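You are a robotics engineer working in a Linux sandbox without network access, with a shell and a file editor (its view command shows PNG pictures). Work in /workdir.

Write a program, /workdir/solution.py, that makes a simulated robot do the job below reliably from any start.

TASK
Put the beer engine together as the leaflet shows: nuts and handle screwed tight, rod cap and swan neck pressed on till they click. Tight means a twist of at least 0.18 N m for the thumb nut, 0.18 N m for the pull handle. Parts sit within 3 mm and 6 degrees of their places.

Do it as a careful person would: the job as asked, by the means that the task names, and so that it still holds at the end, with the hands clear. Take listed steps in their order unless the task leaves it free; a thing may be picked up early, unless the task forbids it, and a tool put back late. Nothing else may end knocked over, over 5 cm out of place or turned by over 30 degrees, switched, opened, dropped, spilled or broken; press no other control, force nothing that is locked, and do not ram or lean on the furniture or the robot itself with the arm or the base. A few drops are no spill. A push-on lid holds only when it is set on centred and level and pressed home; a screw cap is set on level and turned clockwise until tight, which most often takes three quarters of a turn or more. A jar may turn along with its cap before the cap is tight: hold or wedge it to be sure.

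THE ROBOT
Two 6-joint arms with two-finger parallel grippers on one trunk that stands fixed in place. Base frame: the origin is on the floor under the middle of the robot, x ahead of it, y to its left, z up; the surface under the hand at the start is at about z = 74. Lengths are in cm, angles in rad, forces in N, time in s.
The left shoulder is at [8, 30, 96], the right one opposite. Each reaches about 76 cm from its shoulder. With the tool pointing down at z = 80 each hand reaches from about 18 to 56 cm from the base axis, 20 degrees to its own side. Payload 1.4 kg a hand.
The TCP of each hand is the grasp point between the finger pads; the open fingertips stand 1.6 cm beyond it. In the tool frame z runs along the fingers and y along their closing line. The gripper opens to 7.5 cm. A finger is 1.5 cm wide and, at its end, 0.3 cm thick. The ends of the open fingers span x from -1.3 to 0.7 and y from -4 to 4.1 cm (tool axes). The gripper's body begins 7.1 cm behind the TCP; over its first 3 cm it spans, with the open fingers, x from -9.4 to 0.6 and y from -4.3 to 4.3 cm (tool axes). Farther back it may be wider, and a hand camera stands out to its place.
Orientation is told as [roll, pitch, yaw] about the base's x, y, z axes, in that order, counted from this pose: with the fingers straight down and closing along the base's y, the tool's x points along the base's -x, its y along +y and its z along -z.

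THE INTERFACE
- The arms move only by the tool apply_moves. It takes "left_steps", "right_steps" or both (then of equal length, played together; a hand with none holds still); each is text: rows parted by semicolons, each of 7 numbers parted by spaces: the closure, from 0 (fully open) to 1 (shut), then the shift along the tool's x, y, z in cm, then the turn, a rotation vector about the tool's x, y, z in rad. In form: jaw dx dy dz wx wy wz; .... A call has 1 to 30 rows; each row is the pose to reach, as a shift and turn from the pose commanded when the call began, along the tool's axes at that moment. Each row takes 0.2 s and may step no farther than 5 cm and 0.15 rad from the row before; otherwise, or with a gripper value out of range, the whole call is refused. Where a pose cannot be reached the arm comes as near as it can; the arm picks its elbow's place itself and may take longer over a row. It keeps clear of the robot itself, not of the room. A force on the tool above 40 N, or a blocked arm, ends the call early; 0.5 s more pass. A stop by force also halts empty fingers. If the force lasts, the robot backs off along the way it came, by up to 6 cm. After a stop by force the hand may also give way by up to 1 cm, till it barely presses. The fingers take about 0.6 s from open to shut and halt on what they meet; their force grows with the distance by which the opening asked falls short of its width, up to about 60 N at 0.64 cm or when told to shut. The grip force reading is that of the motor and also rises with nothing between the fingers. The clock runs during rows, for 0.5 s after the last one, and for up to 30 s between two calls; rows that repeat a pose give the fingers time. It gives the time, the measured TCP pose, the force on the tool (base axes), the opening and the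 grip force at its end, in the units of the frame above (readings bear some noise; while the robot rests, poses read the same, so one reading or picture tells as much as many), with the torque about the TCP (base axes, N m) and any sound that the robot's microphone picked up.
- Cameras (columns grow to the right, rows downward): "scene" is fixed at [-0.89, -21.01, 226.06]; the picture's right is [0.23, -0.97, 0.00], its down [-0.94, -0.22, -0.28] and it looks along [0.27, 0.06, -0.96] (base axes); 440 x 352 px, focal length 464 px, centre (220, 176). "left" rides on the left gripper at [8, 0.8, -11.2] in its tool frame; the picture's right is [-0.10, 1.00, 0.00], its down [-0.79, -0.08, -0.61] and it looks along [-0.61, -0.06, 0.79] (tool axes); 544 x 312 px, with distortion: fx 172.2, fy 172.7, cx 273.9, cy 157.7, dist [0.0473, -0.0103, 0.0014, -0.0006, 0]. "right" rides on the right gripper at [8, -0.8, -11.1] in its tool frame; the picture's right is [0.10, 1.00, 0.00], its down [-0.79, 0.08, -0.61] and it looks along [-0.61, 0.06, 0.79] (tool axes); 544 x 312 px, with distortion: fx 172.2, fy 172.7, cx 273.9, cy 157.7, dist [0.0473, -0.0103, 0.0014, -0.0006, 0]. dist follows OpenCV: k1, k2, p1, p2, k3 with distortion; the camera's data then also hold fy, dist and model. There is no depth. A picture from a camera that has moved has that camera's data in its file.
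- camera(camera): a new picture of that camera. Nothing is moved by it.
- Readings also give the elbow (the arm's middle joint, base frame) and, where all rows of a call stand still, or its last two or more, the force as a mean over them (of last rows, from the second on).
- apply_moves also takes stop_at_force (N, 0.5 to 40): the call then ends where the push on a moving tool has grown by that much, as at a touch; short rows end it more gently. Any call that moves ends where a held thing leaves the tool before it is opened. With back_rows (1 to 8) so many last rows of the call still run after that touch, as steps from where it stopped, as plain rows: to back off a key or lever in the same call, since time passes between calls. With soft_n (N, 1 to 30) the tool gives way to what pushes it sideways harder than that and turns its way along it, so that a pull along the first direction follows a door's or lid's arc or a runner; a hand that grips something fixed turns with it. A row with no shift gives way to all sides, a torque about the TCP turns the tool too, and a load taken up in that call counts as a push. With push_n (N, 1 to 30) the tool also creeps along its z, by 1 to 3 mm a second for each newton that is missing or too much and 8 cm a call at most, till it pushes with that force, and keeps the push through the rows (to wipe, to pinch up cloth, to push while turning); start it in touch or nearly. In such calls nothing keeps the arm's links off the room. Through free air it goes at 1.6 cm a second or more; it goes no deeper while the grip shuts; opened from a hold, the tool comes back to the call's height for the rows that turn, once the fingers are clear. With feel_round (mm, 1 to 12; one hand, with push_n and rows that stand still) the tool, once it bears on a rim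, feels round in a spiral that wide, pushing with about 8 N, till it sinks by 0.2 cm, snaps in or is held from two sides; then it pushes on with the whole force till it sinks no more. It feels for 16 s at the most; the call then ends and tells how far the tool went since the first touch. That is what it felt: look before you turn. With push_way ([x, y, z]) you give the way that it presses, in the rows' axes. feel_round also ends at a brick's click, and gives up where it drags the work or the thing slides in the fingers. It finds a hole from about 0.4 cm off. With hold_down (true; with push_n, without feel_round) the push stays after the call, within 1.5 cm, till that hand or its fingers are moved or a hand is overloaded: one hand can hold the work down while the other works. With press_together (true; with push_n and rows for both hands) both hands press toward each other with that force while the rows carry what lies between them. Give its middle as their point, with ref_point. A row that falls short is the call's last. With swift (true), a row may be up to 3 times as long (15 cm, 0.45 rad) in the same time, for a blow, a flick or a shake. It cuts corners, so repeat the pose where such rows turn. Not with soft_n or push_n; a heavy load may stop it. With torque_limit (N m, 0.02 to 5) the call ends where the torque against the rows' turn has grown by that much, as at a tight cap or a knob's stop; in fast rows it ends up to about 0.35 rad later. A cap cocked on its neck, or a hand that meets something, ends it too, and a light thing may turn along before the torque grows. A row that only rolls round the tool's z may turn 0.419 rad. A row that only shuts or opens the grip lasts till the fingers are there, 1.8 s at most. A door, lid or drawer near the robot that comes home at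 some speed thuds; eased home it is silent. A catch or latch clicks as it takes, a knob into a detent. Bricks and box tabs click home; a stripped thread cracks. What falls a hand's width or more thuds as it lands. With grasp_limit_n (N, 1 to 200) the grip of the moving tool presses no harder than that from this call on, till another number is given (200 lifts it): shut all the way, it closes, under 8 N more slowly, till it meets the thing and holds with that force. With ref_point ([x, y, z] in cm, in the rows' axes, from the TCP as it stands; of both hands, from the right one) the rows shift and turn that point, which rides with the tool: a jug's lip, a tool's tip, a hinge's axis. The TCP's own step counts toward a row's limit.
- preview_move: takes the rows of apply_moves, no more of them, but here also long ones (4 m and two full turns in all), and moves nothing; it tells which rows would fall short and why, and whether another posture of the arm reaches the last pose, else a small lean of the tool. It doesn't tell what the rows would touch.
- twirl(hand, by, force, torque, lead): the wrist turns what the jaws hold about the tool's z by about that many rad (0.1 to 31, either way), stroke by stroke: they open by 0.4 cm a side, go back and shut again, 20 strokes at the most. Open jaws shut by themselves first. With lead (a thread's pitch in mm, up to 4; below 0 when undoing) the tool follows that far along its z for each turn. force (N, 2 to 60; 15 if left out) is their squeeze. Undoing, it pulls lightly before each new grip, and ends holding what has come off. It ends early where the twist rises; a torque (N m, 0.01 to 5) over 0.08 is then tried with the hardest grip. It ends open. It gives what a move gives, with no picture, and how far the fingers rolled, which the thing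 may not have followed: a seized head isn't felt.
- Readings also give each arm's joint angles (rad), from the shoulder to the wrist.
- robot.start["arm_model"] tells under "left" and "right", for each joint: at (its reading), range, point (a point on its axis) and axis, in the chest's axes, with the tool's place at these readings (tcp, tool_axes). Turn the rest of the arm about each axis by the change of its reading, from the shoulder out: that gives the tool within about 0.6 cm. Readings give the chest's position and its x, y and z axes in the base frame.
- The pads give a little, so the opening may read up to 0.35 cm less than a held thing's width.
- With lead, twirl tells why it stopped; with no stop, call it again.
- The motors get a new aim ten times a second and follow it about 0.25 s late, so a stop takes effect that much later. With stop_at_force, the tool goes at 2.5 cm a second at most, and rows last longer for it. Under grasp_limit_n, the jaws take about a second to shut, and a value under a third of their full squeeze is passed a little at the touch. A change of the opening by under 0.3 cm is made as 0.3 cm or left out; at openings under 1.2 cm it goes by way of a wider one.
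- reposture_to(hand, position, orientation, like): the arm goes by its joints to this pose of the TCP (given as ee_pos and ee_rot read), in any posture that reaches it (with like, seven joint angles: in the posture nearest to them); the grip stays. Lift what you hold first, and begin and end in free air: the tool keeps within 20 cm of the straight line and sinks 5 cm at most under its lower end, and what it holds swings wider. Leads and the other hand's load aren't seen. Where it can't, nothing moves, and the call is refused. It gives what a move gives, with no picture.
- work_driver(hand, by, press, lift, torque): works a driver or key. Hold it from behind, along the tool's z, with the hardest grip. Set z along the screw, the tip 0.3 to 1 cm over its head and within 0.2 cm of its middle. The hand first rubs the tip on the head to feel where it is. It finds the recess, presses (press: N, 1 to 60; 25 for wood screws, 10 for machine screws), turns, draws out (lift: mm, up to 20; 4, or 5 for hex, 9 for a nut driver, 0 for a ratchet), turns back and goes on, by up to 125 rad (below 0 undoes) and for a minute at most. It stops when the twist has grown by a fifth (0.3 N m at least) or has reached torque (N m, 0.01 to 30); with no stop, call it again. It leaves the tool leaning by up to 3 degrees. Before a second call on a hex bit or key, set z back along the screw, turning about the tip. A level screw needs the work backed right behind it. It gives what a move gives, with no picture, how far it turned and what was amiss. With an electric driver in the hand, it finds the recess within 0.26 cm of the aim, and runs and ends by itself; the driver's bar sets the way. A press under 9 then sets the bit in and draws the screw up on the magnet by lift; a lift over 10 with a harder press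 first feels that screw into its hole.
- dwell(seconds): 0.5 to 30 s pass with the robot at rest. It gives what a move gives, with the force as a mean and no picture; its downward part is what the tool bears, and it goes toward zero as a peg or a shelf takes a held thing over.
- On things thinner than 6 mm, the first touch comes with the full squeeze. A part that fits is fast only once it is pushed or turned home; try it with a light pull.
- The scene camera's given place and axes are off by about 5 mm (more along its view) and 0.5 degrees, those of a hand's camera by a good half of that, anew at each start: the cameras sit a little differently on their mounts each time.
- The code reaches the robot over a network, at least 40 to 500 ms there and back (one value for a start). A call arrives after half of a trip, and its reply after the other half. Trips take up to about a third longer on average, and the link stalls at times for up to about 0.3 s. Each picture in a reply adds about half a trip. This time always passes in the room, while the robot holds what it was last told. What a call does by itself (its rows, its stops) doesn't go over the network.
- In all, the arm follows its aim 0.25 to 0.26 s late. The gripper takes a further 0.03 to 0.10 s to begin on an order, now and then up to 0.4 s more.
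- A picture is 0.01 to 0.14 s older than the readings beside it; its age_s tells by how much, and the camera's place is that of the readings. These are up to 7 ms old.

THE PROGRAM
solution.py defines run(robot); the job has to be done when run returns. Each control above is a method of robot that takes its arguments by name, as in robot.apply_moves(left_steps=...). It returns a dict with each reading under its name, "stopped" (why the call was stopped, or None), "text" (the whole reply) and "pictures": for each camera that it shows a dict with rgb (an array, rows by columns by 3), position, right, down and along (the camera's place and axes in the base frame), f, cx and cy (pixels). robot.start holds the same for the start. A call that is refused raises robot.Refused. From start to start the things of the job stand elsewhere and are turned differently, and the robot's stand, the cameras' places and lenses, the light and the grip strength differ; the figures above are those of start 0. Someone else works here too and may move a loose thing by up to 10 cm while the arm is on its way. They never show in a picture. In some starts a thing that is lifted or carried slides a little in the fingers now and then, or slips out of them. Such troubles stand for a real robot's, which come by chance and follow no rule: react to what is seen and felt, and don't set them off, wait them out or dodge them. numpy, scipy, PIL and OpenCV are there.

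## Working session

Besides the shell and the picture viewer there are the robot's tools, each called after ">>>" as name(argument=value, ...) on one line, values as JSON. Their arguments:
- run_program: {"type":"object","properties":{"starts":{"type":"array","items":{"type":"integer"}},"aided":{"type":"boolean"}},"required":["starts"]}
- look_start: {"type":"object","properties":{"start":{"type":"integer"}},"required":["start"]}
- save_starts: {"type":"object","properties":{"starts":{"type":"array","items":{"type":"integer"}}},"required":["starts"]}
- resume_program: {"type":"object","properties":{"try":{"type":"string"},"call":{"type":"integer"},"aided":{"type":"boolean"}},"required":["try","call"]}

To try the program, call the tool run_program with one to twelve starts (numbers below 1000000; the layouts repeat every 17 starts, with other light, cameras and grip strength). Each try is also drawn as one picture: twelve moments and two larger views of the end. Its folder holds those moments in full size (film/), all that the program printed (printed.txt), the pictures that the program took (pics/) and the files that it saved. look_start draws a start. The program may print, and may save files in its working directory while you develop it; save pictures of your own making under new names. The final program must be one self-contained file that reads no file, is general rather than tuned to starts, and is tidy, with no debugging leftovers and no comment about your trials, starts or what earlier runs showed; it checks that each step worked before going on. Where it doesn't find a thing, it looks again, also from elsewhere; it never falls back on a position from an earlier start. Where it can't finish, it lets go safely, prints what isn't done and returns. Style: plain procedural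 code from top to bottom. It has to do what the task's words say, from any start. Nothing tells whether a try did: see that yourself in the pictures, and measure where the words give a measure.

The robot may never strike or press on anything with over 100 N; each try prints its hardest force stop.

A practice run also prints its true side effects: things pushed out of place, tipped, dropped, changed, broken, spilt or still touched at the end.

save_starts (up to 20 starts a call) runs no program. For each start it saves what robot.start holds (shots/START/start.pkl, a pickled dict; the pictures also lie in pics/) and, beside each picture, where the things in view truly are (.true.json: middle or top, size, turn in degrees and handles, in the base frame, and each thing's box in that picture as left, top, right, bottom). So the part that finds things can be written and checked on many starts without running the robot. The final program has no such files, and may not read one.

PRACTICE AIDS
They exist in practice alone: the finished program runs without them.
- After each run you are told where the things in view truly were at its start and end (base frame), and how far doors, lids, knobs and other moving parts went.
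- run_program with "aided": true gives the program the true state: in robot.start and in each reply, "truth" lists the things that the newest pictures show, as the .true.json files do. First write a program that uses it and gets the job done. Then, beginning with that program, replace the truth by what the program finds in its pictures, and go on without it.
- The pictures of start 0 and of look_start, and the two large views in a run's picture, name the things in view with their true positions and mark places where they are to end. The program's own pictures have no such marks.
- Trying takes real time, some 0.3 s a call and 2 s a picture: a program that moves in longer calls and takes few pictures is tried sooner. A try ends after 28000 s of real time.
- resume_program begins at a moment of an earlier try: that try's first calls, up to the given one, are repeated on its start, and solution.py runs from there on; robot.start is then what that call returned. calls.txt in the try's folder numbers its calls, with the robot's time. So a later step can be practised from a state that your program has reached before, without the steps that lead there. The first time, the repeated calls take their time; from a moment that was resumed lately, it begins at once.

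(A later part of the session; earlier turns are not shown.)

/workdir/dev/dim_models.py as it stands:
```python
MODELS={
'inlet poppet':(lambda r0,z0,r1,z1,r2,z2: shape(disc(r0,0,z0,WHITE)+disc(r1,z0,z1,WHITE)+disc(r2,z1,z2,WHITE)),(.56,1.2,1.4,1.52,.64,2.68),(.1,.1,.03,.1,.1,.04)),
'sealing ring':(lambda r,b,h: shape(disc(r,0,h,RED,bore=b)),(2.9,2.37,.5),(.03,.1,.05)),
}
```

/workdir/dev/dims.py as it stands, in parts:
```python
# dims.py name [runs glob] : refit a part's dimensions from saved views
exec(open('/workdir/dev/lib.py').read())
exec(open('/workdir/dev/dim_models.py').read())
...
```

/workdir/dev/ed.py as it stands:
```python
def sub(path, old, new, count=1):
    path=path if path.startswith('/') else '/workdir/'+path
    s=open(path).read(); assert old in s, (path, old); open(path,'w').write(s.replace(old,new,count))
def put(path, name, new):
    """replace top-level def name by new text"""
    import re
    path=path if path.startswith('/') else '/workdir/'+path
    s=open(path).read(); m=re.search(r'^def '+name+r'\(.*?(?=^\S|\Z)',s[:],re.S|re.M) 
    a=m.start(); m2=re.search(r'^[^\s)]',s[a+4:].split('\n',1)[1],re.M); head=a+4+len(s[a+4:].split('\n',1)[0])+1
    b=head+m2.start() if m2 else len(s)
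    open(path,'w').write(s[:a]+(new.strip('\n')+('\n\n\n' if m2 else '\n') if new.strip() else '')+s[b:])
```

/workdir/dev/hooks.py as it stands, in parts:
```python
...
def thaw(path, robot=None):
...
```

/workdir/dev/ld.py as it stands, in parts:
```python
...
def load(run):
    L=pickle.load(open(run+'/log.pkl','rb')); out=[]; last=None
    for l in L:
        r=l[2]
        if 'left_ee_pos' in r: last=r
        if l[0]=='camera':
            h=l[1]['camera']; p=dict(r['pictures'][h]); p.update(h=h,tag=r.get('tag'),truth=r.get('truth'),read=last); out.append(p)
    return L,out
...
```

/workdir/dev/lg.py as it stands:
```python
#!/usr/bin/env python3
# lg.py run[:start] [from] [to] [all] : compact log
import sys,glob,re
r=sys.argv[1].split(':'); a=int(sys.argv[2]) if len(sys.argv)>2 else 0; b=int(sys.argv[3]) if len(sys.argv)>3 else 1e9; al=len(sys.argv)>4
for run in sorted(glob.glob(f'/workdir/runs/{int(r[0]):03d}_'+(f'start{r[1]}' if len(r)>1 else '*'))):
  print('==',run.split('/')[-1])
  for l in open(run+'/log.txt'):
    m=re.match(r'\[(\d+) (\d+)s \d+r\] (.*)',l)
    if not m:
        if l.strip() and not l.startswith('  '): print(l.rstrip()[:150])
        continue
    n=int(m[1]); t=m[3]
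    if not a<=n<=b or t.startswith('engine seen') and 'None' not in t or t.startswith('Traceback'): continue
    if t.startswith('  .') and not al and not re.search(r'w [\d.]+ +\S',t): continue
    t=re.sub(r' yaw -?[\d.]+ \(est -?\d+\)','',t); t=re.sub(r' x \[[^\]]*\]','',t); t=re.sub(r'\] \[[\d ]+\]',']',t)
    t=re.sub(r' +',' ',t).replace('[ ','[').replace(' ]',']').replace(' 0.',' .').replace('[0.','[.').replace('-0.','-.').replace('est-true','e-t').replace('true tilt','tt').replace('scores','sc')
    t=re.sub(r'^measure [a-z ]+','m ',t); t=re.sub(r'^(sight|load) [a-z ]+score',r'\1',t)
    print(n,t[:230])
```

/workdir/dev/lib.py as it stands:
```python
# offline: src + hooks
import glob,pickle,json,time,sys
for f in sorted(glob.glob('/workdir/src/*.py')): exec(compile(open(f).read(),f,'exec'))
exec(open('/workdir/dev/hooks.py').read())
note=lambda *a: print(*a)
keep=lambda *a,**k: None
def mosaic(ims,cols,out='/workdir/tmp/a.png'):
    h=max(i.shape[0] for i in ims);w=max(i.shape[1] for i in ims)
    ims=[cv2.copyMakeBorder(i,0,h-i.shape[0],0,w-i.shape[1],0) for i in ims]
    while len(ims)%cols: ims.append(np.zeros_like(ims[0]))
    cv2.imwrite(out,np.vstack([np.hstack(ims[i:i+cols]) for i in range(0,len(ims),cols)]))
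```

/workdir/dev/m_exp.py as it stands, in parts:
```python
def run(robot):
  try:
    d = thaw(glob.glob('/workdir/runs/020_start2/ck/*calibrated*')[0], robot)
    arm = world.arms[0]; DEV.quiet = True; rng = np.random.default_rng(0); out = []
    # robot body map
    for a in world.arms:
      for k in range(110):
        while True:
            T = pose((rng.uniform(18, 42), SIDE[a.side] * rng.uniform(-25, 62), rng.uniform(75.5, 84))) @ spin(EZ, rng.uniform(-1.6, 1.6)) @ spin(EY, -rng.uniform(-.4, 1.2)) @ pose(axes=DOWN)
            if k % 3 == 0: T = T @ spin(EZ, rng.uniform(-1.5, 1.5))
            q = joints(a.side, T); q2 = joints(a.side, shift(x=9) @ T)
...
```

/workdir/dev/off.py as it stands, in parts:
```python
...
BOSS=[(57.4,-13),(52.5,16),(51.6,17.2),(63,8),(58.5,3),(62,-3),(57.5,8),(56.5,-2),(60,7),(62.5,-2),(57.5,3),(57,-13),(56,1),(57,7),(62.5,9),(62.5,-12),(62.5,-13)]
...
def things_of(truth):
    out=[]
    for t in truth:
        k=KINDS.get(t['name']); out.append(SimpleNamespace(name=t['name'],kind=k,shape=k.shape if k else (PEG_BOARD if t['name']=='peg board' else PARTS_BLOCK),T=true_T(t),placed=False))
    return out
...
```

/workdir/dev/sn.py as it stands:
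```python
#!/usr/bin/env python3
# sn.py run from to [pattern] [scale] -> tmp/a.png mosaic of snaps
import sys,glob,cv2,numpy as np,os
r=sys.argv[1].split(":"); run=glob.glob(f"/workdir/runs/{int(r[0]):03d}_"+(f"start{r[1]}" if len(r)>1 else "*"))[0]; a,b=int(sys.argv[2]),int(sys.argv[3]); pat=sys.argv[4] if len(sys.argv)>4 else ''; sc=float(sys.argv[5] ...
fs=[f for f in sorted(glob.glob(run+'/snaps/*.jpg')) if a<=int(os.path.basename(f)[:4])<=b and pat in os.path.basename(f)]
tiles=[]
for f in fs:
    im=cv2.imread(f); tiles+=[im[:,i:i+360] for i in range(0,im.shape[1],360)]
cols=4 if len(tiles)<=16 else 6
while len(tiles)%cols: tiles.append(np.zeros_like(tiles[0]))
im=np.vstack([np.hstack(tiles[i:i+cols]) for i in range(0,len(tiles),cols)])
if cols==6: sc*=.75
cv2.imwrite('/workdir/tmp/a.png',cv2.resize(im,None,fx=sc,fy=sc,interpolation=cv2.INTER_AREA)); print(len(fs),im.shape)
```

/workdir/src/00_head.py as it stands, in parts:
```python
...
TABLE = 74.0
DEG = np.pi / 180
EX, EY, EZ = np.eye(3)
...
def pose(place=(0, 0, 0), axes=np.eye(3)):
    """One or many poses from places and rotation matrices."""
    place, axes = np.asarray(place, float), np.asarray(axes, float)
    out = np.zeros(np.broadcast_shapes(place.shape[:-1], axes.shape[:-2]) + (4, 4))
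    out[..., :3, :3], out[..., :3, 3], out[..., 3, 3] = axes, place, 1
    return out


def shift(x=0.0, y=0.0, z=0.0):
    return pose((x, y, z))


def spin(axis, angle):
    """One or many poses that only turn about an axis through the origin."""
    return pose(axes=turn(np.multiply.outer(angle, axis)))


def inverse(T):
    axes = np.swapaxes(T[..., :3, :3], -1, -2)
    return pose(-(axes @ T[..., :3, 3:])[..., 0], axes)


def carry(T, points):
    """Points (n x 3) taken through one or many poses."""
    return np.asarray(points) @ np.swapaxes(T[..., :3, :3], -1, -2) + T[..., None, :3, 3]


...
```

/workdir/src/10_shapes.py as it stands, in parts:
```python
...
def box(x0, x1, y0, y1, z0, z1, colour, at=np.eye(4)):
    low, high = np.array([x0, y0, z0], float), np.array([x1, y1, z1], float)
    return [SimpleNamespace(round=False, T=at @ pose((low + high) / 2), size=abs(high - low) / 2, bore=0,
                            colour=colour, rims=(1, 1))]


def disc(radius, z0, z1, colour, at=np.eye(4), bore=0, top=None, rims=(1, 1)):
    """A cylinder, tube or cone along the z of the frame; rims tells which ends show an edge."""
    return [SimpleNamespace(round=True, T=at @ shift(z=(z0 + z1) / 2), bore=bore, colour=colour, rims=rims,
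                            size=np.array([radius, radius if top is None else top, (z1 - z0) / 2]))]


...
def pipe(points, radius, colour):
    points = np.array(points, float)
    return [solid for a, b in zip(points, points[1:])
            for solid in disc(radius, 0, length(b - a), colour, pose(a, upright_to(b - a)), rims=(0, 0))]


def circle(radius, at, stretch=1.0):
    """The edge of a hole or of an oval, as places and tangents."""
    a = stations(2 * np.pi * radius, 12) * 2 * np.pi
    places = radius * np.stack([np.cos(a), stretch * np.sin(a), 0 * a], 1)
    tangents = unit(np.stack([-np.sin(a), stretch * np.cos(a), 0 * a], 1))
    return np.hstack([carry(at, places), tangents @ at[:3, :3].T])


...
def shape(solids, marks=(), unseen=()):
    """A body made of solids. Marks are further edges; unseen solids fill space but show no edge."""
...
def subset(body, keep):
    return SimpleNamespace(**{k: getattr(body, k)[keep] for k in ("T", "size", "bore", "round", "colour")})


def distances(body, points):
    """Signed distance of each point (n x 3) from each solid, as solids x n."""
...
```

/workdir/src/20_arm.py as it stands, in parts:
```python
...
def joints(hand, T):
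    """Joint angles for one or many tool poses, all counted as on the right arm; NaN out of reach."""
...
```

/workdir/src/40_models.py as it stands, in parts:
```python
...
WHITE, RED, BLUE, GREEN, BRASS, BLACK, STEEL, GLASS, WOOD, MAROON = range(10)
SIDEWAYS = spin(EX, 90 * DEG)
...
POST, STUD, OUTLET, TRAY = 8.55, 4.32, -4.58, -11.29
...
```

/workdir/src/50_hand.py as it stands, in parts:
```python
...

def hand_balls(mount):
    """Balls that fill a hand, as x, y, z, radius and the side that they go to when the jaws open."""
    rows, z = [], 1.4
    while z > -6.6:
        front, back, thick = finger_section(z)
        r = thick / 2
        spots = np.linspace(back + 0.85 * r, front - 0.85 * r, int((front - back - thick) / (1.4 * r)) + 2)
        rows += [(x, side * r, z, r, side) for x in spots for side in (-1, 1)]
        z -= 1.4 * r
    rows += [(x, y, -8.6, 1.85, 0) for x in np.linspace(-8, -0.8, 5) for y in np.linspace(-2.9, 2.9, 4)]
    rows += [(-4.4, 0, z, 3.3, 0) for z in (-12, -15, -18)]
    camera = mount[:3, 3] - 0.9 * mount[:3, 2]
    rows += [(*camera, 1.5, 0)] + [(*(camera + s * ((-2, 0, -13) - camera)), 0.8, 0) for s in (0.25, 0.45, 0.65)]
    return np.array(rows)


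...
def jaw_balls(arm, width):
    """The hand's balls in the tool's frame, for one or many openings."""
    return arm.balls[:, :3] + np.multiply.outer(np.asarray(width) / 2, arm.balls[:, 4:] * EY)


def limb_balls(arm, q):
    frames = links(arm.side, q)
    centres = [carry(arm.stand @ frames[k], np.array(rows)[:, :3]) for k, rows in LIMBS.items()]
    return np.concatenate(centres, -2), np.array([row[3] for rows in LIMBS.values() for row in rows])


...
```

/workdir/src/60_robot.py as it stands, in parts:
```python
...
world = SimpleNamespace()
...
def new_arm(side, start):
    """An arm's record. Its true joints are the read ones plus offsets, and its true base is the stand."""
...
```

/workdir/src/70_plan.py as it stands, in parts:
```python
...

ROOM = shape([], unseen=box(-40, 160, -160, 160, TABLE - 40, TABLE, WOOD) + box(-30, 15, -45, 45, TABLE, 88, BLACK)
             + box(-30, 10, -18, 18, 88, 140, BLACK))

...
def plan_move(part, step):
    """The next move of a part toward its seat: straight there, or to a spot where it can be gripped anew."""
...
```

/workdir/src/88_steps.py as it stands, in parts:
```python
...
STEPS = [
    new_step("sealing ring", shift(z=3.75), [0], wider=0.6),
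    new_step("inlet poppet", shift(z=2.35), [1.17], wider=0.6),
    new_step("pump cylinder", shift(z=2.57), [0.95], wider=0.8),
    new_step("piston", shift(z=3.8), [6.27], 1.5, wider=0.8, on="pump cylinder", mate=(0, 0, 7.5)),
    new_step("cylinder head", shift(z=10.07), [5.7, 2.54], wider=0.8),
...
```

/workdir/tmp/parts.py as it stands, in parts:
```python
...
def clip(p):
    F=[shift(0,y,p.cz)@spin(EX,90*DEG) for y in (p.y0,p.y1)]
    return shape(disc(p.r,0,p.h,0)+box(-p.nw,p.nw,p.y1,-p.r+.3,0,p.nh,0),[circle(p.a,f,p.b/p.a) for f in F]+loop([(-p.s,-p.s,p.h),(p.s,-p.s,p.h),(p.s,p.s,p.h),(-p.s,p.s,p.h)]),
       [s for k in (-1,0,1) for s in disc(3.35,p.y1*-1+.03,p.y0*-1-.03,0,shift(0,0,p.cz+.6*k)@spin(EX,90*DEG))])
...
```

```bash
cd /workdir; grep probe runs/022*/log.txt | sed 's/^[^]]*\] probe //' | sed 's/  */ /g'; python3 - <<'E'
import pickle,glob,collections,re
o=pickle.load(open(glob.glob('/workdir/runs/022*/body.pkl')[0],'rb'))
c=collections.Counter(re.sub(r'-?[\d.]+','N',r)[:260] for _,_,r in o)
for k,v in c.most_common(8): print(v,k)
E
```

```text
1.2 0 [1.22 0.27 2.31] [ 0. -1. -1.] True
0 0 [-0.11 -0.3 1.91] [ 6. -1. -0.] True
-2 0 [-1.95 0.07 -6.16] [-2. 1. 1.] True
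-4 0 [-4.09 -0.09 -6.13] [-2. 2. 0.] True
-5.5 0 [-5.44 -0.03 -6.14] [-0. -0. 1.] True
-7 0 [-7.01 -0.07 -6.15] [-2. 2. 1.] True
-8.5 0 [-8.58 0.17 -6.18] [-1. 1. 2.] True
-10 0 [-9.92 -0.03 -8.27] [ 0. -0. 2.] False
1.2 -1.4 [ 1.19 -1.28 2.62] [-3. 0. -1.] True
0 -1.4 [-0.18 -1.57 2.6 ] [-2. 1. -0.] True
-2 -1.4 [-2.1 -1.15 0.39] [ 1. -0. 0.] True
-4 -1.4 [-4.21 -1.57 -1.94] [ 1. -0. -0.] True
-5.5 -1.4 [-5.4 -1.49 -3.11] [-2. 1. 0.] True
-7 -1.4 [-7.06 -1.27 -4.17] [-2. 1. 0.] True
-8.5 -1.4 [-8.52 -1.41 -4.75] [ 1. -0. 2.] True
-10 -1.4 [-9.95 -1.46 -8.14] [0. 0. 0.] False
1.2 -2.1 [ 1.14 -2.2 2.56] [-1. 0. -1.] True
0 -2.1 [-0.26 -2.14 1.04] [-0. 0. -0.] True
-2 -2.1 [-2.18 -2.77 -2.72] [-1. 1. -2.] True
-4 -2.1 [-4.18 -2.04 -1.86] [-2. -1. -0.] True
-5.5 -2.1 [-5.57 -2.21 -3.17] [-3. 1. 0.] True
-7 -2.1 [-6.86 -2.05 -4.07] [-2. 1. -0.] True
-8.5 -2.1 [-8.55 -2.15 -4.76] [-2. 2. 1.] True
-10 -2.1 [-10.02 -2.19 -8.35] [-1. 1. -0.] False
1.2 -2.8 [ 1.28 -2.64 -0.12] [-2. -0. -1.] True
0 -2.8 [-0.24 -2.92 -2.7 ] [ 0. -0. 0.] True
-2 -2.8 [-2.22 -2.92 -4.75] [ 3. -1. -0.] True
-4 -2.8 [-4.18 -2.86 -2.96] [ 0. 0. -2.] True
-5.5 -2.8 [-5.47 -2.74 -3.16] [-1. 1. 0.] True
-7 -2.8 [-6.97 -2.73 -4.07] [-4. 1. 1.] True
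-8.5 -2.8 [-8.45 -2.89 -4.72] [-2. 1. 1.] True
-10 -2.8 [-10.22 -2.8 -8.22] [0. 0. 1.] False
1.2 -3.5 [ 1.15 -3.39 -4.18] [-4. -0. -0.] True
0 -3.5 [-0.04 -3.57 -4.78] [-7. 2. 1.] True
-2 -3.5 [-2.23 -3.64 -5.4 ] [-0. -1. -0.] True
-4 -3.5 [-3.99 -3.52 -5.21] [-0. -1. 1.] True
-5.5 -3.5 [-5.56 -3.63 -5. ] [-2. -0. 0.] True
-7 -3.5 [-7.05 -3.59 -4.58] [-1. 1. -2.] True
-8.5 -3.5 [-8.62 -3.5 -4.84] [-1. 1. 0.] True
-10 -3.5 [-10.03 -3.47 -8.14] [-4. 0. 2.] False
1.2 -4.2 [ 1.26 -4.06 -7.23] [-2. 0. -1.] True
0 -4.2 [-0.24 -4.25 -6.82] [-0. 0. 1.] True
-2 -4.2 [-1.9 -4.28 -8.11] [1. 0. 1.] False
-4 -4.2 [-3.9 -4.2 -8.24] [1. 1. 3.] False
-5.5 -4.2 [-5.43 -4.23 -8.21] [-0. 1. 0.] False
-7 -4.2 [-6.97 -4.29 -8.23] [1. 0. 1.] False
-8.5 -4.2 [-8.49 -4.25 -6.88] [-0. 0. -0.] True
-10 -4.2 [-10.04 -4.17 -8.19] [0. 0. 1.] False
-2 2.1 [-1.9 2.52 -2.48] [-1. -1. 0.] True
-5.5 2.1 [-5.52 1.81 -3.17] [-2. -0. 0.] True
-7 1.4 [-7.05 1.44 -4.15] [-1. 0. 0.] True
199 every row is in reach
11 left hand would fall short: row N (row N: the arm would meet the robot's body; short by N cm and N rad; no clear posture reaches the last pose from here; it does with the tool turned by [N, N, N] rad about the base axes)
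3 left hand would fall short: row N (row N: the arm would meet the robot's body; short by N cm and N rad; no clear posture reaches the last pose from here)
2 right hand would fall short: row N (row N: the arm would meet the robot's body; short by N cm and N rad; no clear posture reaches the last pose from here; it does with the tool turned by [N, N, N] rad about the base axes)
2 right hand would fall short: row N (row N: joint N at its end (N is at the shoulder); short by N cm and N rad; another posture of the arm reaches the last pose)
1 left hand would fall short: row N (row N: the arm can't take that pose from this posture; short by N cm and N rad; another posture of the arm reaches the last pose)
1 left hand would fall short: row N (row N: joint N at its end (N is at the shoulder); short by N cm and N rad; another posture of the arm reaches the last pose)
1 right hand would fall short: row N (row N: the arm would meet the robot's body; short by N cm and N rad; no clear posture reaches the last pose from here)
```

```bash
cd /workdir; python3 - <<'E'
exec(open('/workdir/dev/ed.py').read())
put('src/50_hand.py','hand_balls','''
def finger_room(z):
    """Like finger_section, for the room that a finger needs, which is more than shows of it."""
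    levels = (-6.3, -5.3, -4.7, -4, -3.25, -2.6, -1.6, 0.3, 1.55)
    return (np.interp(z, levels, (1.0, 1.0, 1.0, 0.9, 0.8, 0.8, 0.68, 0.65, 0.5)),
            np.interp(z, levels, (-9.4, -9.3, -7.8, -6.4, -5.2, -4.5, -3.5, -1.8, -0.7)),
            np.interp(z, levels, (2.5, 2.5, 2.45, 1.9, 1.7, 1.6, 0.85, 0.5, 0.36)))


def hand_balls(mount):
    """Balls that fill a hand, as x, y, z, radius and the side that they go to when the jaws open."""
    rows, z = [], 1.4
    while z > -6.3:
        front, back, thick = finger_room(z)
        r = thick / 2
        spots = np.linspace(back + 1.15 * r, front - r, int((front - back - thick) / (1.4 * r)) + 2)
        rows += [(x, side * r, z, r, side) for x in spots for side in (-1, 1)]
        z -= 1.25 * r
    rows += [(x, y, -8.05, 1.85, 0) for x in np.linspace(-7.8, -0.7, 5) for y in np.linspace(-2.9, 2.9, 4)]
    rows += [(-4.4, 0, z, 3.3, 0) for z in (-12, -15, -18)]
    camera = mount[:3, 3] - 0.9 * mount[:3, 2]
    rows += [(*camera, 1.5, 0)] + [(*(camera + s * ((-2, 0, -13) - camera)), 0.8, 0) for s in (0.25, 0.45, 0.65)]
    return np.array(rows)
''')
E
cat > tmp/t1.py <<'E'
exec(open('/workdir/dev/lib.py').read())
import re
thaw(glob.glob('/workdir/runs/020_start2/ck/*calibrated*')[0])
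for a in world.arms: a.balls=hand_balls(a.mount)
print(len(a.balls))
o=pickle.load(open(glob.glob('/workdir/runs/022*/body.pkl')[0],'rb'))
rows=[]
for side,T,r in o:
    a=world.arms[side=='right']; q=joints(side,T); a.stand=np.eye(4)
    c,rad=limb_balls(a,q); c=np.vstack([carry(T,jaw_balls(a,7.5)),c]); rad=np.r_[a.balls[:,3],rad]
    D=distances(subset(ROOM,[1,2]),c)-rad; i,j=np.unravel_index(D.argmin(),D.shape)
    m=re.search(r"row (\d): the arm would meet the robot's body; short by ([\d.]+)",r)
    if m or 'in reach' in r: rows.append((bool(m),D.min(),i,j-len(a.balls),c[j].round(1).tolist(),rad[j],m and m.groups(),side[0]))
for r in sorted(rows,key=lambda r:r[1]):
    if r[0] or r[1]<0.2: print(r[0],round(r[1],1),*r[2:])
E
OMP_NUM_THREADS=1 python3 tmp/t1.py
```

```text
205
False -1.9 1 1 [12.1, 18.8, 106.4] 4.2 None l
False -1.9 1 1 [12.2, 18.5, 106.1] 4.2 None l
False -1.9 1 1 [12.3, 17.3, 104.8] 4.2 None l
False -1.8 1 1 [12.0, 19.3, 106.9] 4.2 None l
True -1.8 1 2 [12.3, 18.8, 114.0] 4.2 ('3', '1.0') l
True -1.6 0 -28 [14.2, 30.9, 87.6] 1.2403861960235412 ('3', '2.9') l
False -1.6 1 1 [11.8, 19.9, 107.5] 4.2 None l
True -1.6 0 -4 [14.9, 18.4, 84.1] 1.5 ('3', '3.6') l
True -1.6 1 2 [11.7, 20.0, 114.7] 4.2 ('3', '0.4') l
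False -1.5 1 1 [12.7, 18.4, 105.8] 4.2 None l
True -1.4 0 -39 [14.9, 10.4, 85.8] 1.2403861960235412 ('3', '2.8') l
False -1.2 0 -4 [15.3, 27.9, 77.3] 1.5 None l
False -1.0 1 3 [13.2, 18.7, 119.4] 4.2 None l
False -0.9 1 1 [13.1, 19.1, 106.2] 4.2 None l
False -0.9 1 1 [12.9, 19.6, 106.7] 4.2 None l
False -0.8 1 2 [12.6, 20.1, 114.5] 4.2 None l
False -0.8 0 -4 [12.4, 45.6, 88.3] 1.5 None l
False -0.6 1 1 [13.6, 17.7, 104.4] 4.2 None l
False -0.5 1 3 [12.6, 20.7, 120.2] 4.2 None l
False -0.5 1 3 [12.6, 20.7, 120.3] 4.2 None l
True -0.4 0 -28 [15.8, 39.2, 87.3] 1.2403861960235412 ('3', '1.4') l
True -0.4 0 -28 [15.8, 45.0, 82.1] 1.2403861960235412 ('3', '1.2') l
False -0.3 1 3 [13.6, 19.5, 119.6] 4.2 None l
False -0.3 0 -4 [15.3, 46.1, 84.4] 1.5 None l
False -0.3 1 2 [13.2, 20.3, 114.4] 4.2 None l
True -0.2 0 -4 [16.3, 23.6, 86.4] 1.5 ('3', '1.7') l
False -0.1 1 4 [13.8, 18.6, 122.5] 4.0 None l
False -0.0 1 2 [14.1, 18.9, 113.4] 4.2 None l
False -0.0 1 2 [13.2, 20.8, 114.6] 4.2 None l
False -0.0 0 -4 [11.5, -20.7, 89.5] 1.5 None r
True 0.0 0 -28 [16.3, 32.8, 82.2] 1.2403861960235412 ('3', '2.0') l
False 0.0 1 1 [14.2, 18.8, 105.2] 4.2 None l
False 0.2 0 -4 [16.6, -44.3, 88.5] 1.5 None r
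True 0.3 0 -4 [15.6, 32.4, 89.7] 1.5 ('3', '0.7') l
True 0.5 0 -28 [16.8, -34.9, 84.8] 1.2403861960235412 ('3', '1.0') r
True 0.9 0 -196 [16.1, -10.6, 79.3] 0.1884 ('3', '0.7') r
True 1.1 0 -4 [17.6, 18.5, 86.5] 1.5 ('3', '0.9') l
True 1.1 0 -4 [10.8, 30.3, 90.6] 1.5 ('3', '1.5') l
True 1.2 0 -28 [17.4, -36.3, 83.4] 1.2403861960235412 ('3', '0.6') r
True 1.3 0 -4 [17.8, 40.9, 82.5] 1.5 ('3', '0.6') l
True 1.5 0 -39 [17.7, 31.3, 83.9] 1.2403861960235412 ('3', '0.4') l
```

```bash
cd /workdir; python3 - <<'E'
exec(open('/workdir/dev/ed.py').read())
sub('src/70_plan.py','''box(-30, 15, -45, 45, TABLE, 88, BLACK)
             + box(-30, 10, -18, 18, 88, 140, BLACK))''','''box(-30, 17.2, -46, 46, TABLE, 90.5, BLACK)
             + box(-30, 9.2, -17.2, 17.2, 88, 140, BLACK))''')
sub('src/88_steps.py','shift(z=2.35), [1.17], wider','shift(z=2.5), [1.02], wider')
sub('src/88_steps.py','shift(z=3.8), [6.27]','shift(z=3.72), [6.35]')
E
cat dev/off.py; cat > dev/feas.py <<'E'
# feas.py layouts(comma|all) steps(comma|all)
exec(open('/workdir/dev/lib.py').read())
note=lambda *a: None
def setup(L):
    s=pickle.load(open(f'/workdir/shots/{L}/start.pkl','rb'))
    world.arms=[new_arm(side,s) for side in ('left','right')]
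    world.engine=pose((*BOSS[L],74))@spin(EZ,-90*DEG)
    tr={}
    for c in ('scene','left','right'):
        d=json.load(open(f'/workdir/shots/{L}/pics/000_{c}.true.json')); d=d['things'] if isinstance(d,dict) else d
        for t in d: tr[t['name'],tuple(t['centre'])]=t
    world.things=things_of(list(tr.values()))
def brief(m):
    T=inverse(world.engine)@m.place@m.G
    return f"{m.arm.side[0]}{m.score:.2f}t{np.degrees(np.arccos(np.clip(-T[2,2],-1,1))):.0f}"+(f"a{np.degrees(np.arctan2(-T[0,2],T[1,2])):.0f}w{m.width}" if VERB else '')
if __name__=='__main__':
  Ls=range(17) if sys.argv[1]=='all' else map(int,sys.argv[1].split(',')); Ks=range(15) if sys.argv[2]=='all' else list(map(int,sys.argv[2].split(','))); VERB=len(Ks)<6
  for L in Ls:
    setup(L); out=[]; t0=time.time()
    for k,step in enumerate(STEPS):
        part=[t for t in world.things if t.name==step.name and not t.placed][0]
        if k in Ks:
            txt=[]
            try:
                for n in range(4):
                    m=plan_move(part,step); txt.append(brief(m))
                    if m.final: break
                    part.T=m.place; part.sunk=0
            except Trouble: txt.append('NONE')
            out.append(f'{k}:'+'>'.join(txt))
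        part.placed=True; part.T=world.engine@(step.seat if k else shift(z=2.07))
    print(L,' '.join(out),f'{time.time()-t0:.0f}s',flush=True)
E
export OMP_NUM_THREADS=1 OPENBLAS_NUM_THREADS=1; (timeout 560 python3 dev/feas.py 0,1,2,3,4,5,6,7,8 all > tmp/f1.txt 2>&1 &  timeout 560 python3 dev/feas.py 9,10,11,12,13,14,15,16 all > tmp/f2.txt 2>&1; wait); cat tmp/f1.txt tmp/f2.txt | sed 's/0\././g'
```

```text
# offline world from truth (dev only)
import glob,pickle,json,time,sys
for f in sorted(glob.glob('src/[0-8]*.py')): exec(compile(open(f).read(),f,'exec'))
np.set_printoptions(precision=2,suppress=True,linewidth=170)
BOSS=[(57.4,-13),(52.5,16),(51.6,17.2),(63,8),(58.5,3),(62,-3),(57.5,8),(56.5,-2),(60,7),(62.5,-2),(57.5,3),(57,-13),(56,1),(57,7),(62.5,9),(62.5,-12),(62.5,-13)]
def true_T(t):
    n=t['name']; c=np.array(t['centre'],float); R=spin(EZ,t['yaw']*DEG)
    if n=='peg board': return pose((c[0],c[1],74))@R
    if n=='parts block': return pose((c[0],c[1],74))@R
    k=KINDS[n]
    if n=='pivot pin': R=R@SIDEWAYS
    elif t['tilt']>20: R=R@spin(EY,-t['tilt']*DEG)
    return pose(c)@R@pose(-k.middle)
def things_of(truth):
    out=[]
    for t in truth:
        k=KINDS.get(t['name']); out.append(SimpleNamespace(name=t['name'],kind=k,shape=k.shape if k else (PEG_BOARD if t['name']=='peg board' else PARTS_BLOCK),T=true_T(t),placed=False))
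    return out
def load_world(s):
    st=pickle.load(open(f'shots/{s}/start.pkl','rb')); T={}
    for c in('left','right','scene'):
        d=json.load(open(f'shots/{s}/pics/000_{c}.true.json')); d=d if isinstance(d,list) else d['things']
        for t in d: T[(t['name'],tuple(t['centre']))]=t
    world.arms=[new_arm(h,st) for h in('left','right')]; world.things=things_of(T.values())
    world.engine=pose((*BOSS[s],74))@spin(EZ,-90*DEG); return st
0 0:r.50t50 1:l.76t55 2:l1.09t65 3:r1.10t60 4:r.50t20>r.98t25 5:r.56t35 6:r.87t45 7:l.57t55 8:r1.06t40 9:r.87t25 10:r.91t51 11:l1.04t50 12:r1.10t65 13:r.62t41 14:r1.10t55 15s
1 0:l.18t50 1:l.76t50 2:l1.07t25 3:l1.10t30 4:l1.02t50 5:l.81t20 6:l.84t45 7:l.59t20 8:l.42t20 9:l.92t20 10:r.32t61 11:l1.07t20 12:l1.08t60 13:r.55t20>r1.06t60 14:r1.09t70 15s
2 0:l.42t40 1:l.76t20 2:l1.10t40 3:r1.08t60 4:l.98t25 5:l.71t30 6:l.86t45 7:l.65t20 8:r.55t40>l1.04t30 9:l.91t20 10:l.33t30 11:l1.06t40 12:l1.07t55 13:r.55t10>r1.06t60 14:l1.10t65 17s
3 0:l.49t50 1:l.75t55 2:l1.08t50 3:l1.09t50 4:r.52t20>l.98t50 5:l.29t50 6:l.87t45 7:l.59t40 8:r.53t0>l1.00t55 9:l.87t50 10:r.91t67 11:l.52t41 12:l1.09t60 13:r.35t55 14:r1.09t80 15s
4 0:l.50t50 1:l.77t55 2:l1.09t45 3:r1.10t65 4:l1.03t50 5:l.31t45 6:l.87t45 7:l.61t35 8:r.77t35 9:l.89t50 10:r.90t64 11:l1.04t40 12:l1.10t60 13:r.36t55 14:r1.09t65 13s
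5 0:r.15t60 1:l.74t55 2:l1.09t60 3:l1.08t60 4:r.80t40 5:r.20t55 6:r.86t45 7:r.60t45 8:r.57t20>r1.06t40 9:r.87t50 10:r.34t30 11:l.63t46 12:l1.10t65 13:r.65t61 14:r1.10t70 11s
6 0:l.49t50 1:l.77t50 2:l1.09t40 3:r1.08t65 4:r.51t20>l.98t25 5:l.43t40 6:l.87t45 7:l.60t45 8:r1.05t40 9:l.87t45 10:r.33t30 11:l1.05t30 12:l1.09t65 13:r.52t30 14:r1.10t70 13s
7 0:l.32t50 1:l.76t50 2:r1.10t55 3:r1.10t50 4:l1.02t50 5:r.32t45 6:r.84t45 7:l.60t40 8:r1.08t40 9:l.89t50 10:r.34t30 11:l1.05t10 12:l1.09t60 13:r1.04t55 14:r1.09t60 12s
8 0:r.04t50>l.24t30 1:l.76t50 2:l1.10t45 3:l1.09t45 4:r.93t50 5:l.32t45 6:l.85t45 7:l.61t35 8:r.55t20>r1.04t45 9:l.87t50 10:r.32t67 11:l.85t35 12:l1.10t60 13:l.89t70 14:r1.10t70 20s
9 0:l.22t60 1:l.70t55 2:l1.09t60 3:r1.10t65 4:r.51t20>l.97t50 5:r.18t55 6:r.86t50 7:r.59t45 8:r.56t0>r1.05t40 9:r.87t50 10:r.91t61 11:l.60t51 12:l1.10t65 13:r.63t65 14:r1.09t70 16s
10 0:l.50t50 1:l.76t50 2:l1.10t45 3:l1.09t45 4:l.49t0>r.97t50 5:l.32t45 6:l.87t45 7:l.04t50>l.58t70 8:r.47t55>l1.01t50 9:l.89t50 10:l.90t48 11:l1.06t20 12:l1.08t65 13:r1.05t50 14:r1.09t65 22s
11 0:r.50t50 1:l.02t56>l.76t55 2:l1.07t65 3:r1.10t35 4:r.97t40 5:r.57t35 6:r.85t45 7:r.62t25 8:r.58t0>r1.08t40 9:r.90t25 10:r.91t51 11:l1.04t50 12:r1.10t70 13:r.32t70>r.63t31 14:r1.10t55 34s
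12 0:l.32t50 1:l.75t50 2:l1.10t60 3:r1.10t55 4:r1.00t50 5:l.32t45 6:r.87t45 7:l.60t35 8:r1.07t35 9:l.87t50 10:r.34t30 11:l1.06t10 12:l1.08t70 13:r1.07t55 14:r1.09t60 11s
13 0:l.33t50 1:l.77t50 2:l1.08t40 3:l1.10t40 4:l1.02t50 5:l.42t40 6:r.83t50 7:l.61t35 8:r.84t40 9:l.88t45 10:r.33t30 11:l1.06t10 12:l1.09t65 13:r.65t30 14:r1.09t70 11s
14 0:l.50t50 1:l.76t55 2:l1.09t50 3:l1.10t50 4:r.51t10>l.98t50 5:l.29t50 6:l.86t45 7:l.59t40 8:r.54t0>l1.01t50 9:l.87t50 10:r.91t67 11:l.62t36 12:l1.10t65 13:r.22t55>l.59t70 14:r1.08t80 15s
15 0:r.49t50 1:l.27t60 2:l1.05t65 3:r1.10t50 4:r1.00t50 5:r.32t45 6:r.87t45 7:l.28t50>r.60t35 8:r.57t10>r1.07t40 9:r.88t50 10:r.91t51 11:l.43t51 12:r1.10t70 13:r.36t55 14:r1.10t65 15s
16 0:r.49t50 1:l.23t60 2:r1.10t50 3:r1.10t50 4:r.49t20>r.96t50 5:r.34t45 6:r.85t45 7:r.61t35 8:r.57t10>r1.08t40 9:r.88t50 10:r.91t51 11:l.56t56 12:r1.10t65 13:r.19t10>r.36t55 14:r1.10t65 14s
```

```bash
cd /workdir; python3 dev/lg.py 20:2 106 160 all | grep ' \. ' | cut -c1-70 | paste - - ; python3 dev/sn.py 20:2 108 162 '' 1; python3 - <<'E'
import cv2
im=cv2.imread('/workdir/tmp/a.png'); print(im.shape)
E
```

```text
106  . l 6 at [-.25 -.65 8.77] F [-1 0 0] w 5.32 	109  . l 5 at [-.25 -.48 8.8] F [-1 1 0] w 5.32 
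112  . l 6 at [-.21 -.43 8.02] F [1 0 0] w 5.32 	113  . l 5 at [-.19 -.42 7.46] F [-4 1 5] w 5.32 
114  . l 1 at [-.22 -.41 7.42] F [-5 2 7] w 5.32 	117  . l 1 at [-.21 -.37 7.51] F [-3 0 0] w 5.32 
118  . l 1 at [-.23 -.29 7.56] F [-3 2 0] w 6.22 	119  . l 4 at [-1.11 -1.95 10.27] F [3 -1 -1] w 6.22 
121 PLAN piston left score 1.08 final True width .98 tilt 25 az -15 G 	122  . l 13 at [1.16 -25.31 19.65] F [2 -1 2] w 2.39 
124  . l 2 at [.84 -25.41 12.74] F [-1 0 0] w 2.39 	126  . l 4 at [-.08 -24.59 10.25] F [0 -1 2] w 2.39 
128  . l 3 at [-.35 -24.18 9.54] F [-1 0 2] w 2.39 	129  . l 1 {'grasp_limit_n': 40} at [-.3 -24.26 9.47] F [0 0 0] w .9 
130  . l 3 at [-.27 -24.26 11.9] F [0 0 -1] w .9 	132  . l 13 at [-.38 -.56 20.95] F [0 0 1] w .9 
133  . r 5 at [17.74 6.74 19.37] F [-8 -3 -2] w 7.5 	136  . l 6 at [-.19 -.59 19.65] F [-3 1 -2] w .9 
139  . l 5 at [-.23 -.52 19.71] F [0 0 0] w .9 	142  . l 5 at [-.19 -.53 19.52] F [2 0 0] w .9 
145  . l 5 at [-.22 -.45 18.72] F [1 1 0] w .9 	146  . l 5 at [-.26 -.52 17.93] F [-1 -1 0] w .9 
147  . l 5 at [-.14 -.52 17.19] F [4 -1 0] w .9 	148  . l 5 at [-.25 -.51 16.41] F [1 -1 0] w .9 
149  . l 5 at [-.25 -.55 15.62] F [1 -1 0] w .9 	150  . l 5 at [-.25 -.5 14.89] F [1 0 0] w .9 
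151  . l 5 at [-.21 -.5 14.1] F [1 -1 0] w .9 	152  . l 5 at [-.17 -.5 13.4] F [2 -1 4] w .9 
153  . l 3 at [-.21 -.52 13.29] F [1 0 9] w .9 	154  . l 3 at [-.15 -.49 13.16] F [-6 3 11] w .91 
155  . l 1 at [-.2 -.45 13.14] F [-3 1 13] w .91 	158  . l 1 at [-.18 -.45 13.38] F [-6 2 -2] w .9 
159  . l 1 at [-.23 -.42 13.3] F [3 -1 -1] w 1.8 	160  . l 4 at [-.62 -1.63 16.42] F [3 -1 -1] w 1.8 
14 (1440, 2160, 3)
(1080, 1620, 3)
```

View /workdir/tmp/a.png

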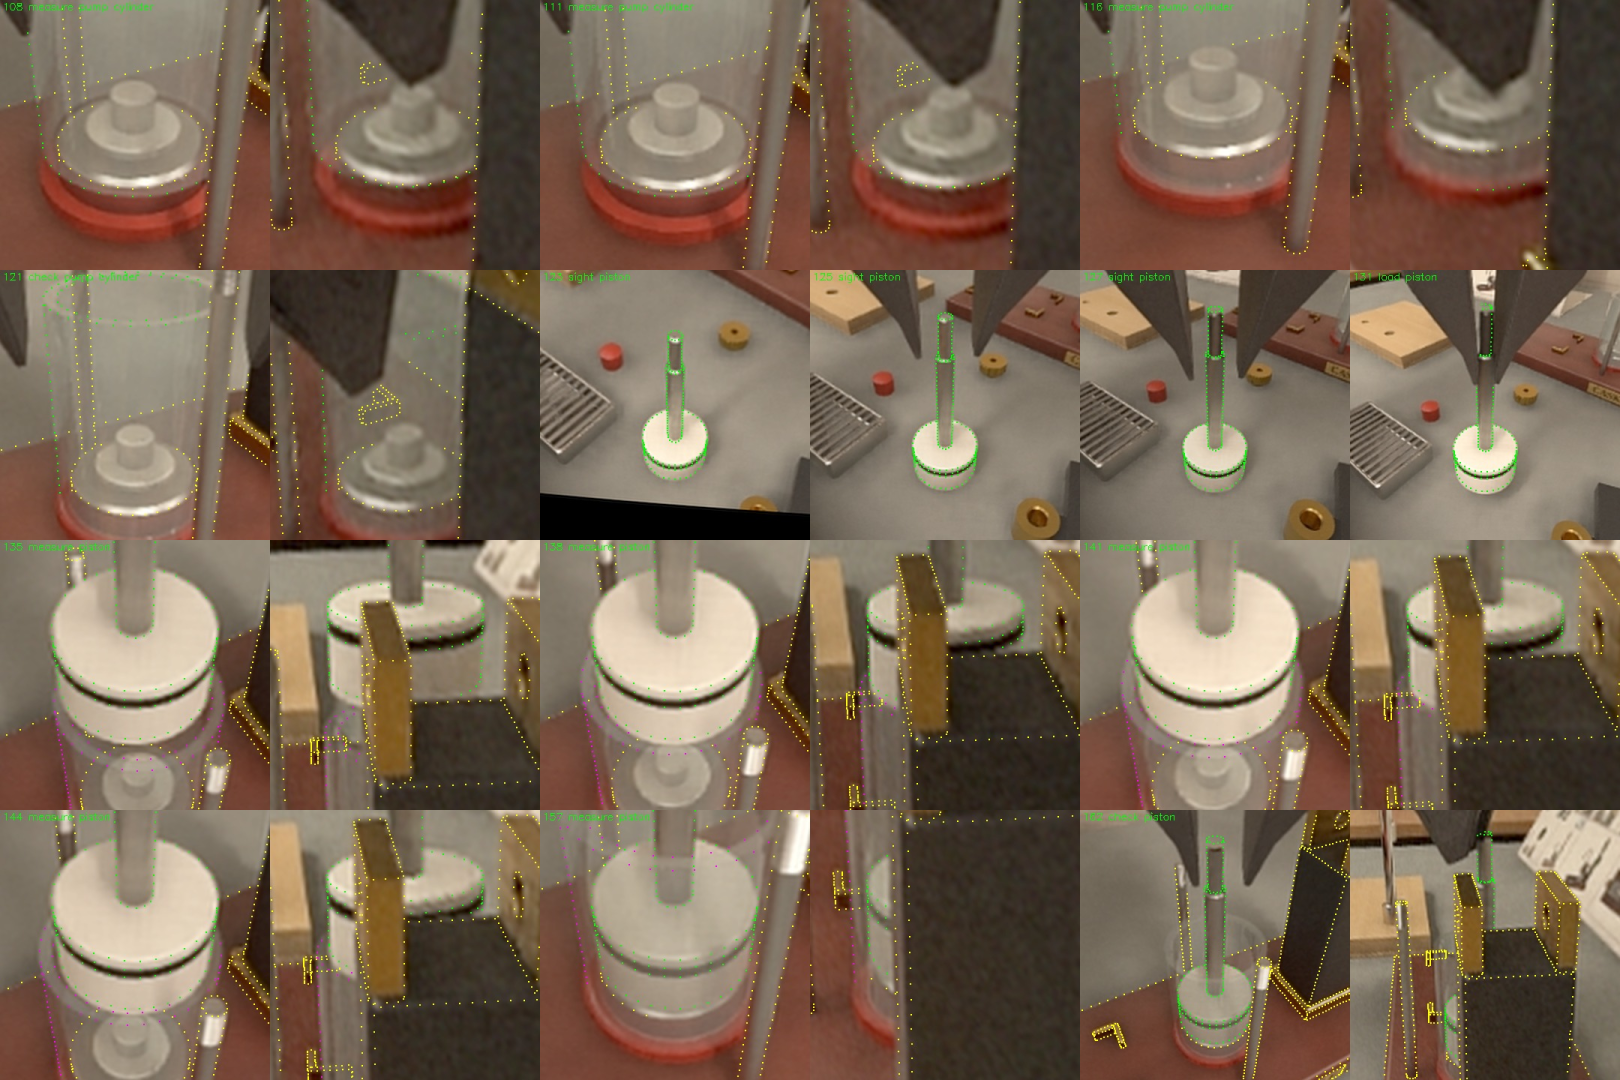

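```bash
cd /workdir; cat >> dev/dim_models.py <<'E'
MODELS.update({
'pump cylinder':(lambda r,b,h: shape(disc(r,0,h,GLASS,bore=b)),(2.72,2.33,7.5),(.03,.1,.03)),
'piston':(lambda r,z0,z1,z2,r1,z3,r2,z4: shape(disc(r,0,z0,WHITE)+disc(r,z0,z1,BLACK)+disc(r,z1,z2,WHITE)+disc(r1,z2,z3,STEEL)+disc(r2,z3,z4,STEEL)),(2.25,1.8,2.15,2.5,.49,9.7,.35,12.0),(.03,.2,.2,.2,.05,.2,.05,.03)),
'cylinder head':(lambda a,b,h,c,w,o,r,bo,t,hr,s,sr: shape(box(-a,a,-b,b,0,h,BLACK)+box(-c,-a,-w,w,0,h,BLACK)+disc(r,0,t,BRASS,shift(-o),bore=bo),[circle(hr,shift(z=h))]+[circle(sr,shift(0,k*s,h)) for k in (-1,1)]),(2.79,5.49,1.38,3.7,1.1,4.58,1.18,.62,2.55,.75,4.32,.35),(.05,.03,.1,.1,.1,.1,.1,.1,.05,.1,.03,.1)),
'thumb nut':(lambda r0,z0,r1,z1,b: shape(disc(r0,0,z0,BRASS)+disc(r1,z0,z1,BRASS,bore=b)),(.8,.43,1.3,1.58,.28),(.15,.15,.03,.03,.1)),
'gland bush':(lambda r0,z0,r1,z1,b: shape(disc(r0,0,z0,BLUE,bore=b)+disc(r1,z0,z1,BLUE,bore=b)),(.7,.98,1.2,2.19,.52),(.1,.15,.03,.03,.1)),
'rocker arm':(lambda a,b,h,L,w,t,s,z1,r,z2,hr,hz,er: shape(box(-a,a,-b,b,0,h,STEEL)+box(-L,-a,-w,w,0,t,STEEL)+box(-s,s,-s,s,h,z1,STEEL)+disc(r,z1,z2,STEEL),[circle(hr,shift(0,k*b,hz)@SIDEWAYS) for k in (-1,1)]+[circle(er,shift(-POST,0,t))]),(2.15,1.2,2.35,9.75,.97,.82,.72,3.5,.3,5.15,.48,1.35,.43),(.1,.03,.15,.1,.1,.1,.1,.15,.1,.04,.1,.15,.1)),
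'rod cap':(lambda r,z0,r1,z1: shape(disc(r,0,z0,RED)+disc(r,z0,z1,RED,top=r1,rims=(0,0))),(.94,1.42,.36,1.8),(.03,.2,.2,.03)),
'pivot pin':(lambda r,z0,r1,z1: shape(disc(r,0,z0,STEEL)+disc(r1,z0,z1,BRASS)),(.39,4.35,.86,6.17),(.1,.2,.05,.04)),
'drip catcher':(lambda a,b,h: shape(box(-a,a,-b,b,0,h,STEEL)),(5,2.8,1.97),(.03,.03,.04)),
'swan neck':(lambda r0,z0,r1,z1,r,R,zb,zs,r2,ze: shape(disc(r1,z0,z1,STEEL)+pipe([(0,0,z1)]+[(R*np.cos(a)-R,0,zb+R*np.sin(a)) for a in np.linspace(0,np.pi,11)]+[(-2*R,0,zs)],r,STEEL)+disc(r2,ze,zs,WHITE,shift(-2*R))+disc(r0,0,z0,STEEL)),(.55,1.8,.88,3.62,.49,3.22,12.85,9.6,.76,8.2),(.1,.2,.05,.2,.05,.1,.1,.2,.1,.2)),
})
E
export OMP_NUM_THREADS=1 OPENBLAS_NUM_THREADS=1; python3 dev/dims.py 'pump cylinder' 020; python3 dev/dims.py piston 020; cat > tmp/fr.py <<'E'
import numpy as np,glob,sys
np.set_printoptions(precision=2,suppress=True,linewidth=160)
for f in sorted(glob.glob('/workdir/runs/020_start2/moves.txt')+glob.glob('/workdir/runs/022*/moves.txt')+glob.glob('/workdir/runs/020_start4/moves.txt')):
    M=np.loadtxt(f)
    for side in (0,1):
        m=M[(M[:,1]==side)&(np.abs(M[:,22:25]).max(1)<6)]
        if len(m)<15: continue
        d=m[:,10:16]-m[:,4:10]; e=(m[:,10:16]-m[:,16:22])*1e3; ok=np.abs(e).max(1)<25
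        print(f.split('/')[-2],side,ok.sum())
        for j in range(6):
            s=ok&(np.abs(d[:,j])>.003)
            p=e[s&(d[:,j]>0),j]; n=e[s&(d[:,j]<0),j]
            print('  j',j+1,'pos %.1f±%.1f (%d) neg %.1f±%.1f (%d)  all ±%.1f'%(p.mean(),p.std(),len(p),n.mean(),n.std(),len(n),e[ok,j].std()))
E
python3 tmp/fr.py 2>/dev/null
```

```text
score 0.357
score 0.374
9 r=2.72(2.72±0.02) b=2.36(2.33±0.04) h=7.51(7.50±0.02)
score 0.43
score 0.603
10 r=2.25(2.25±0.01) z0=1.99(1.80±0.03) z1=1.99(2.15±0.03) z2=2.34(2.50±0.03) r1=0.48(0.49±0.01) z3=9.63(9.70±0.05) r2=0.32(0.35±0.01) z4=11.99(12.00±0.03)
020_start2 0 70
  j 1 pos 1.8±3.3 (12) neg 1.1±2.7 (16)  all ±2.4
  j 2 pos 5.2±4.0 (22) neg -0.9±2.7 (21)  all ±4.1
  j 3 pos -3.6±6.1 (31) neg -1.9±6.8 (19)  all ±6.3
  j 4 pos 0.2±6.1 (19) neg -3.7±6.3 (38)  all ±6.1
  j 5 pos 1.7±2.6 (12) neg -6.0±2.1 (9)  all ±3.7
  j 6 pos 2.9±4.4 (13) neg -2.6±4.8 (15)  all ±3.8
022_start2 0 182
  j 1 pos 0.6±1.5 (10) neg -1.0±1.7 (36)  all ±2.0
  j 2 pos 3.6±4.9 (53) neg -1.0±4.1 (117)  all ±4.8
  j 3 pos 2.0±7.4 (95) neg -1.4±6.2 (87)  all ±7.0
  j 4 pos 2.5±5.3 (88) neg -3.6±6.0 (94)  all ±6.5
  j 5 pos 0.1±1.8 (15) neg 0.5±2.3 (15)  all ±2.2
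  j 6 pos 0.1±2.4 (11) neg -1.1±3.1 (44)  all ±2.9
```

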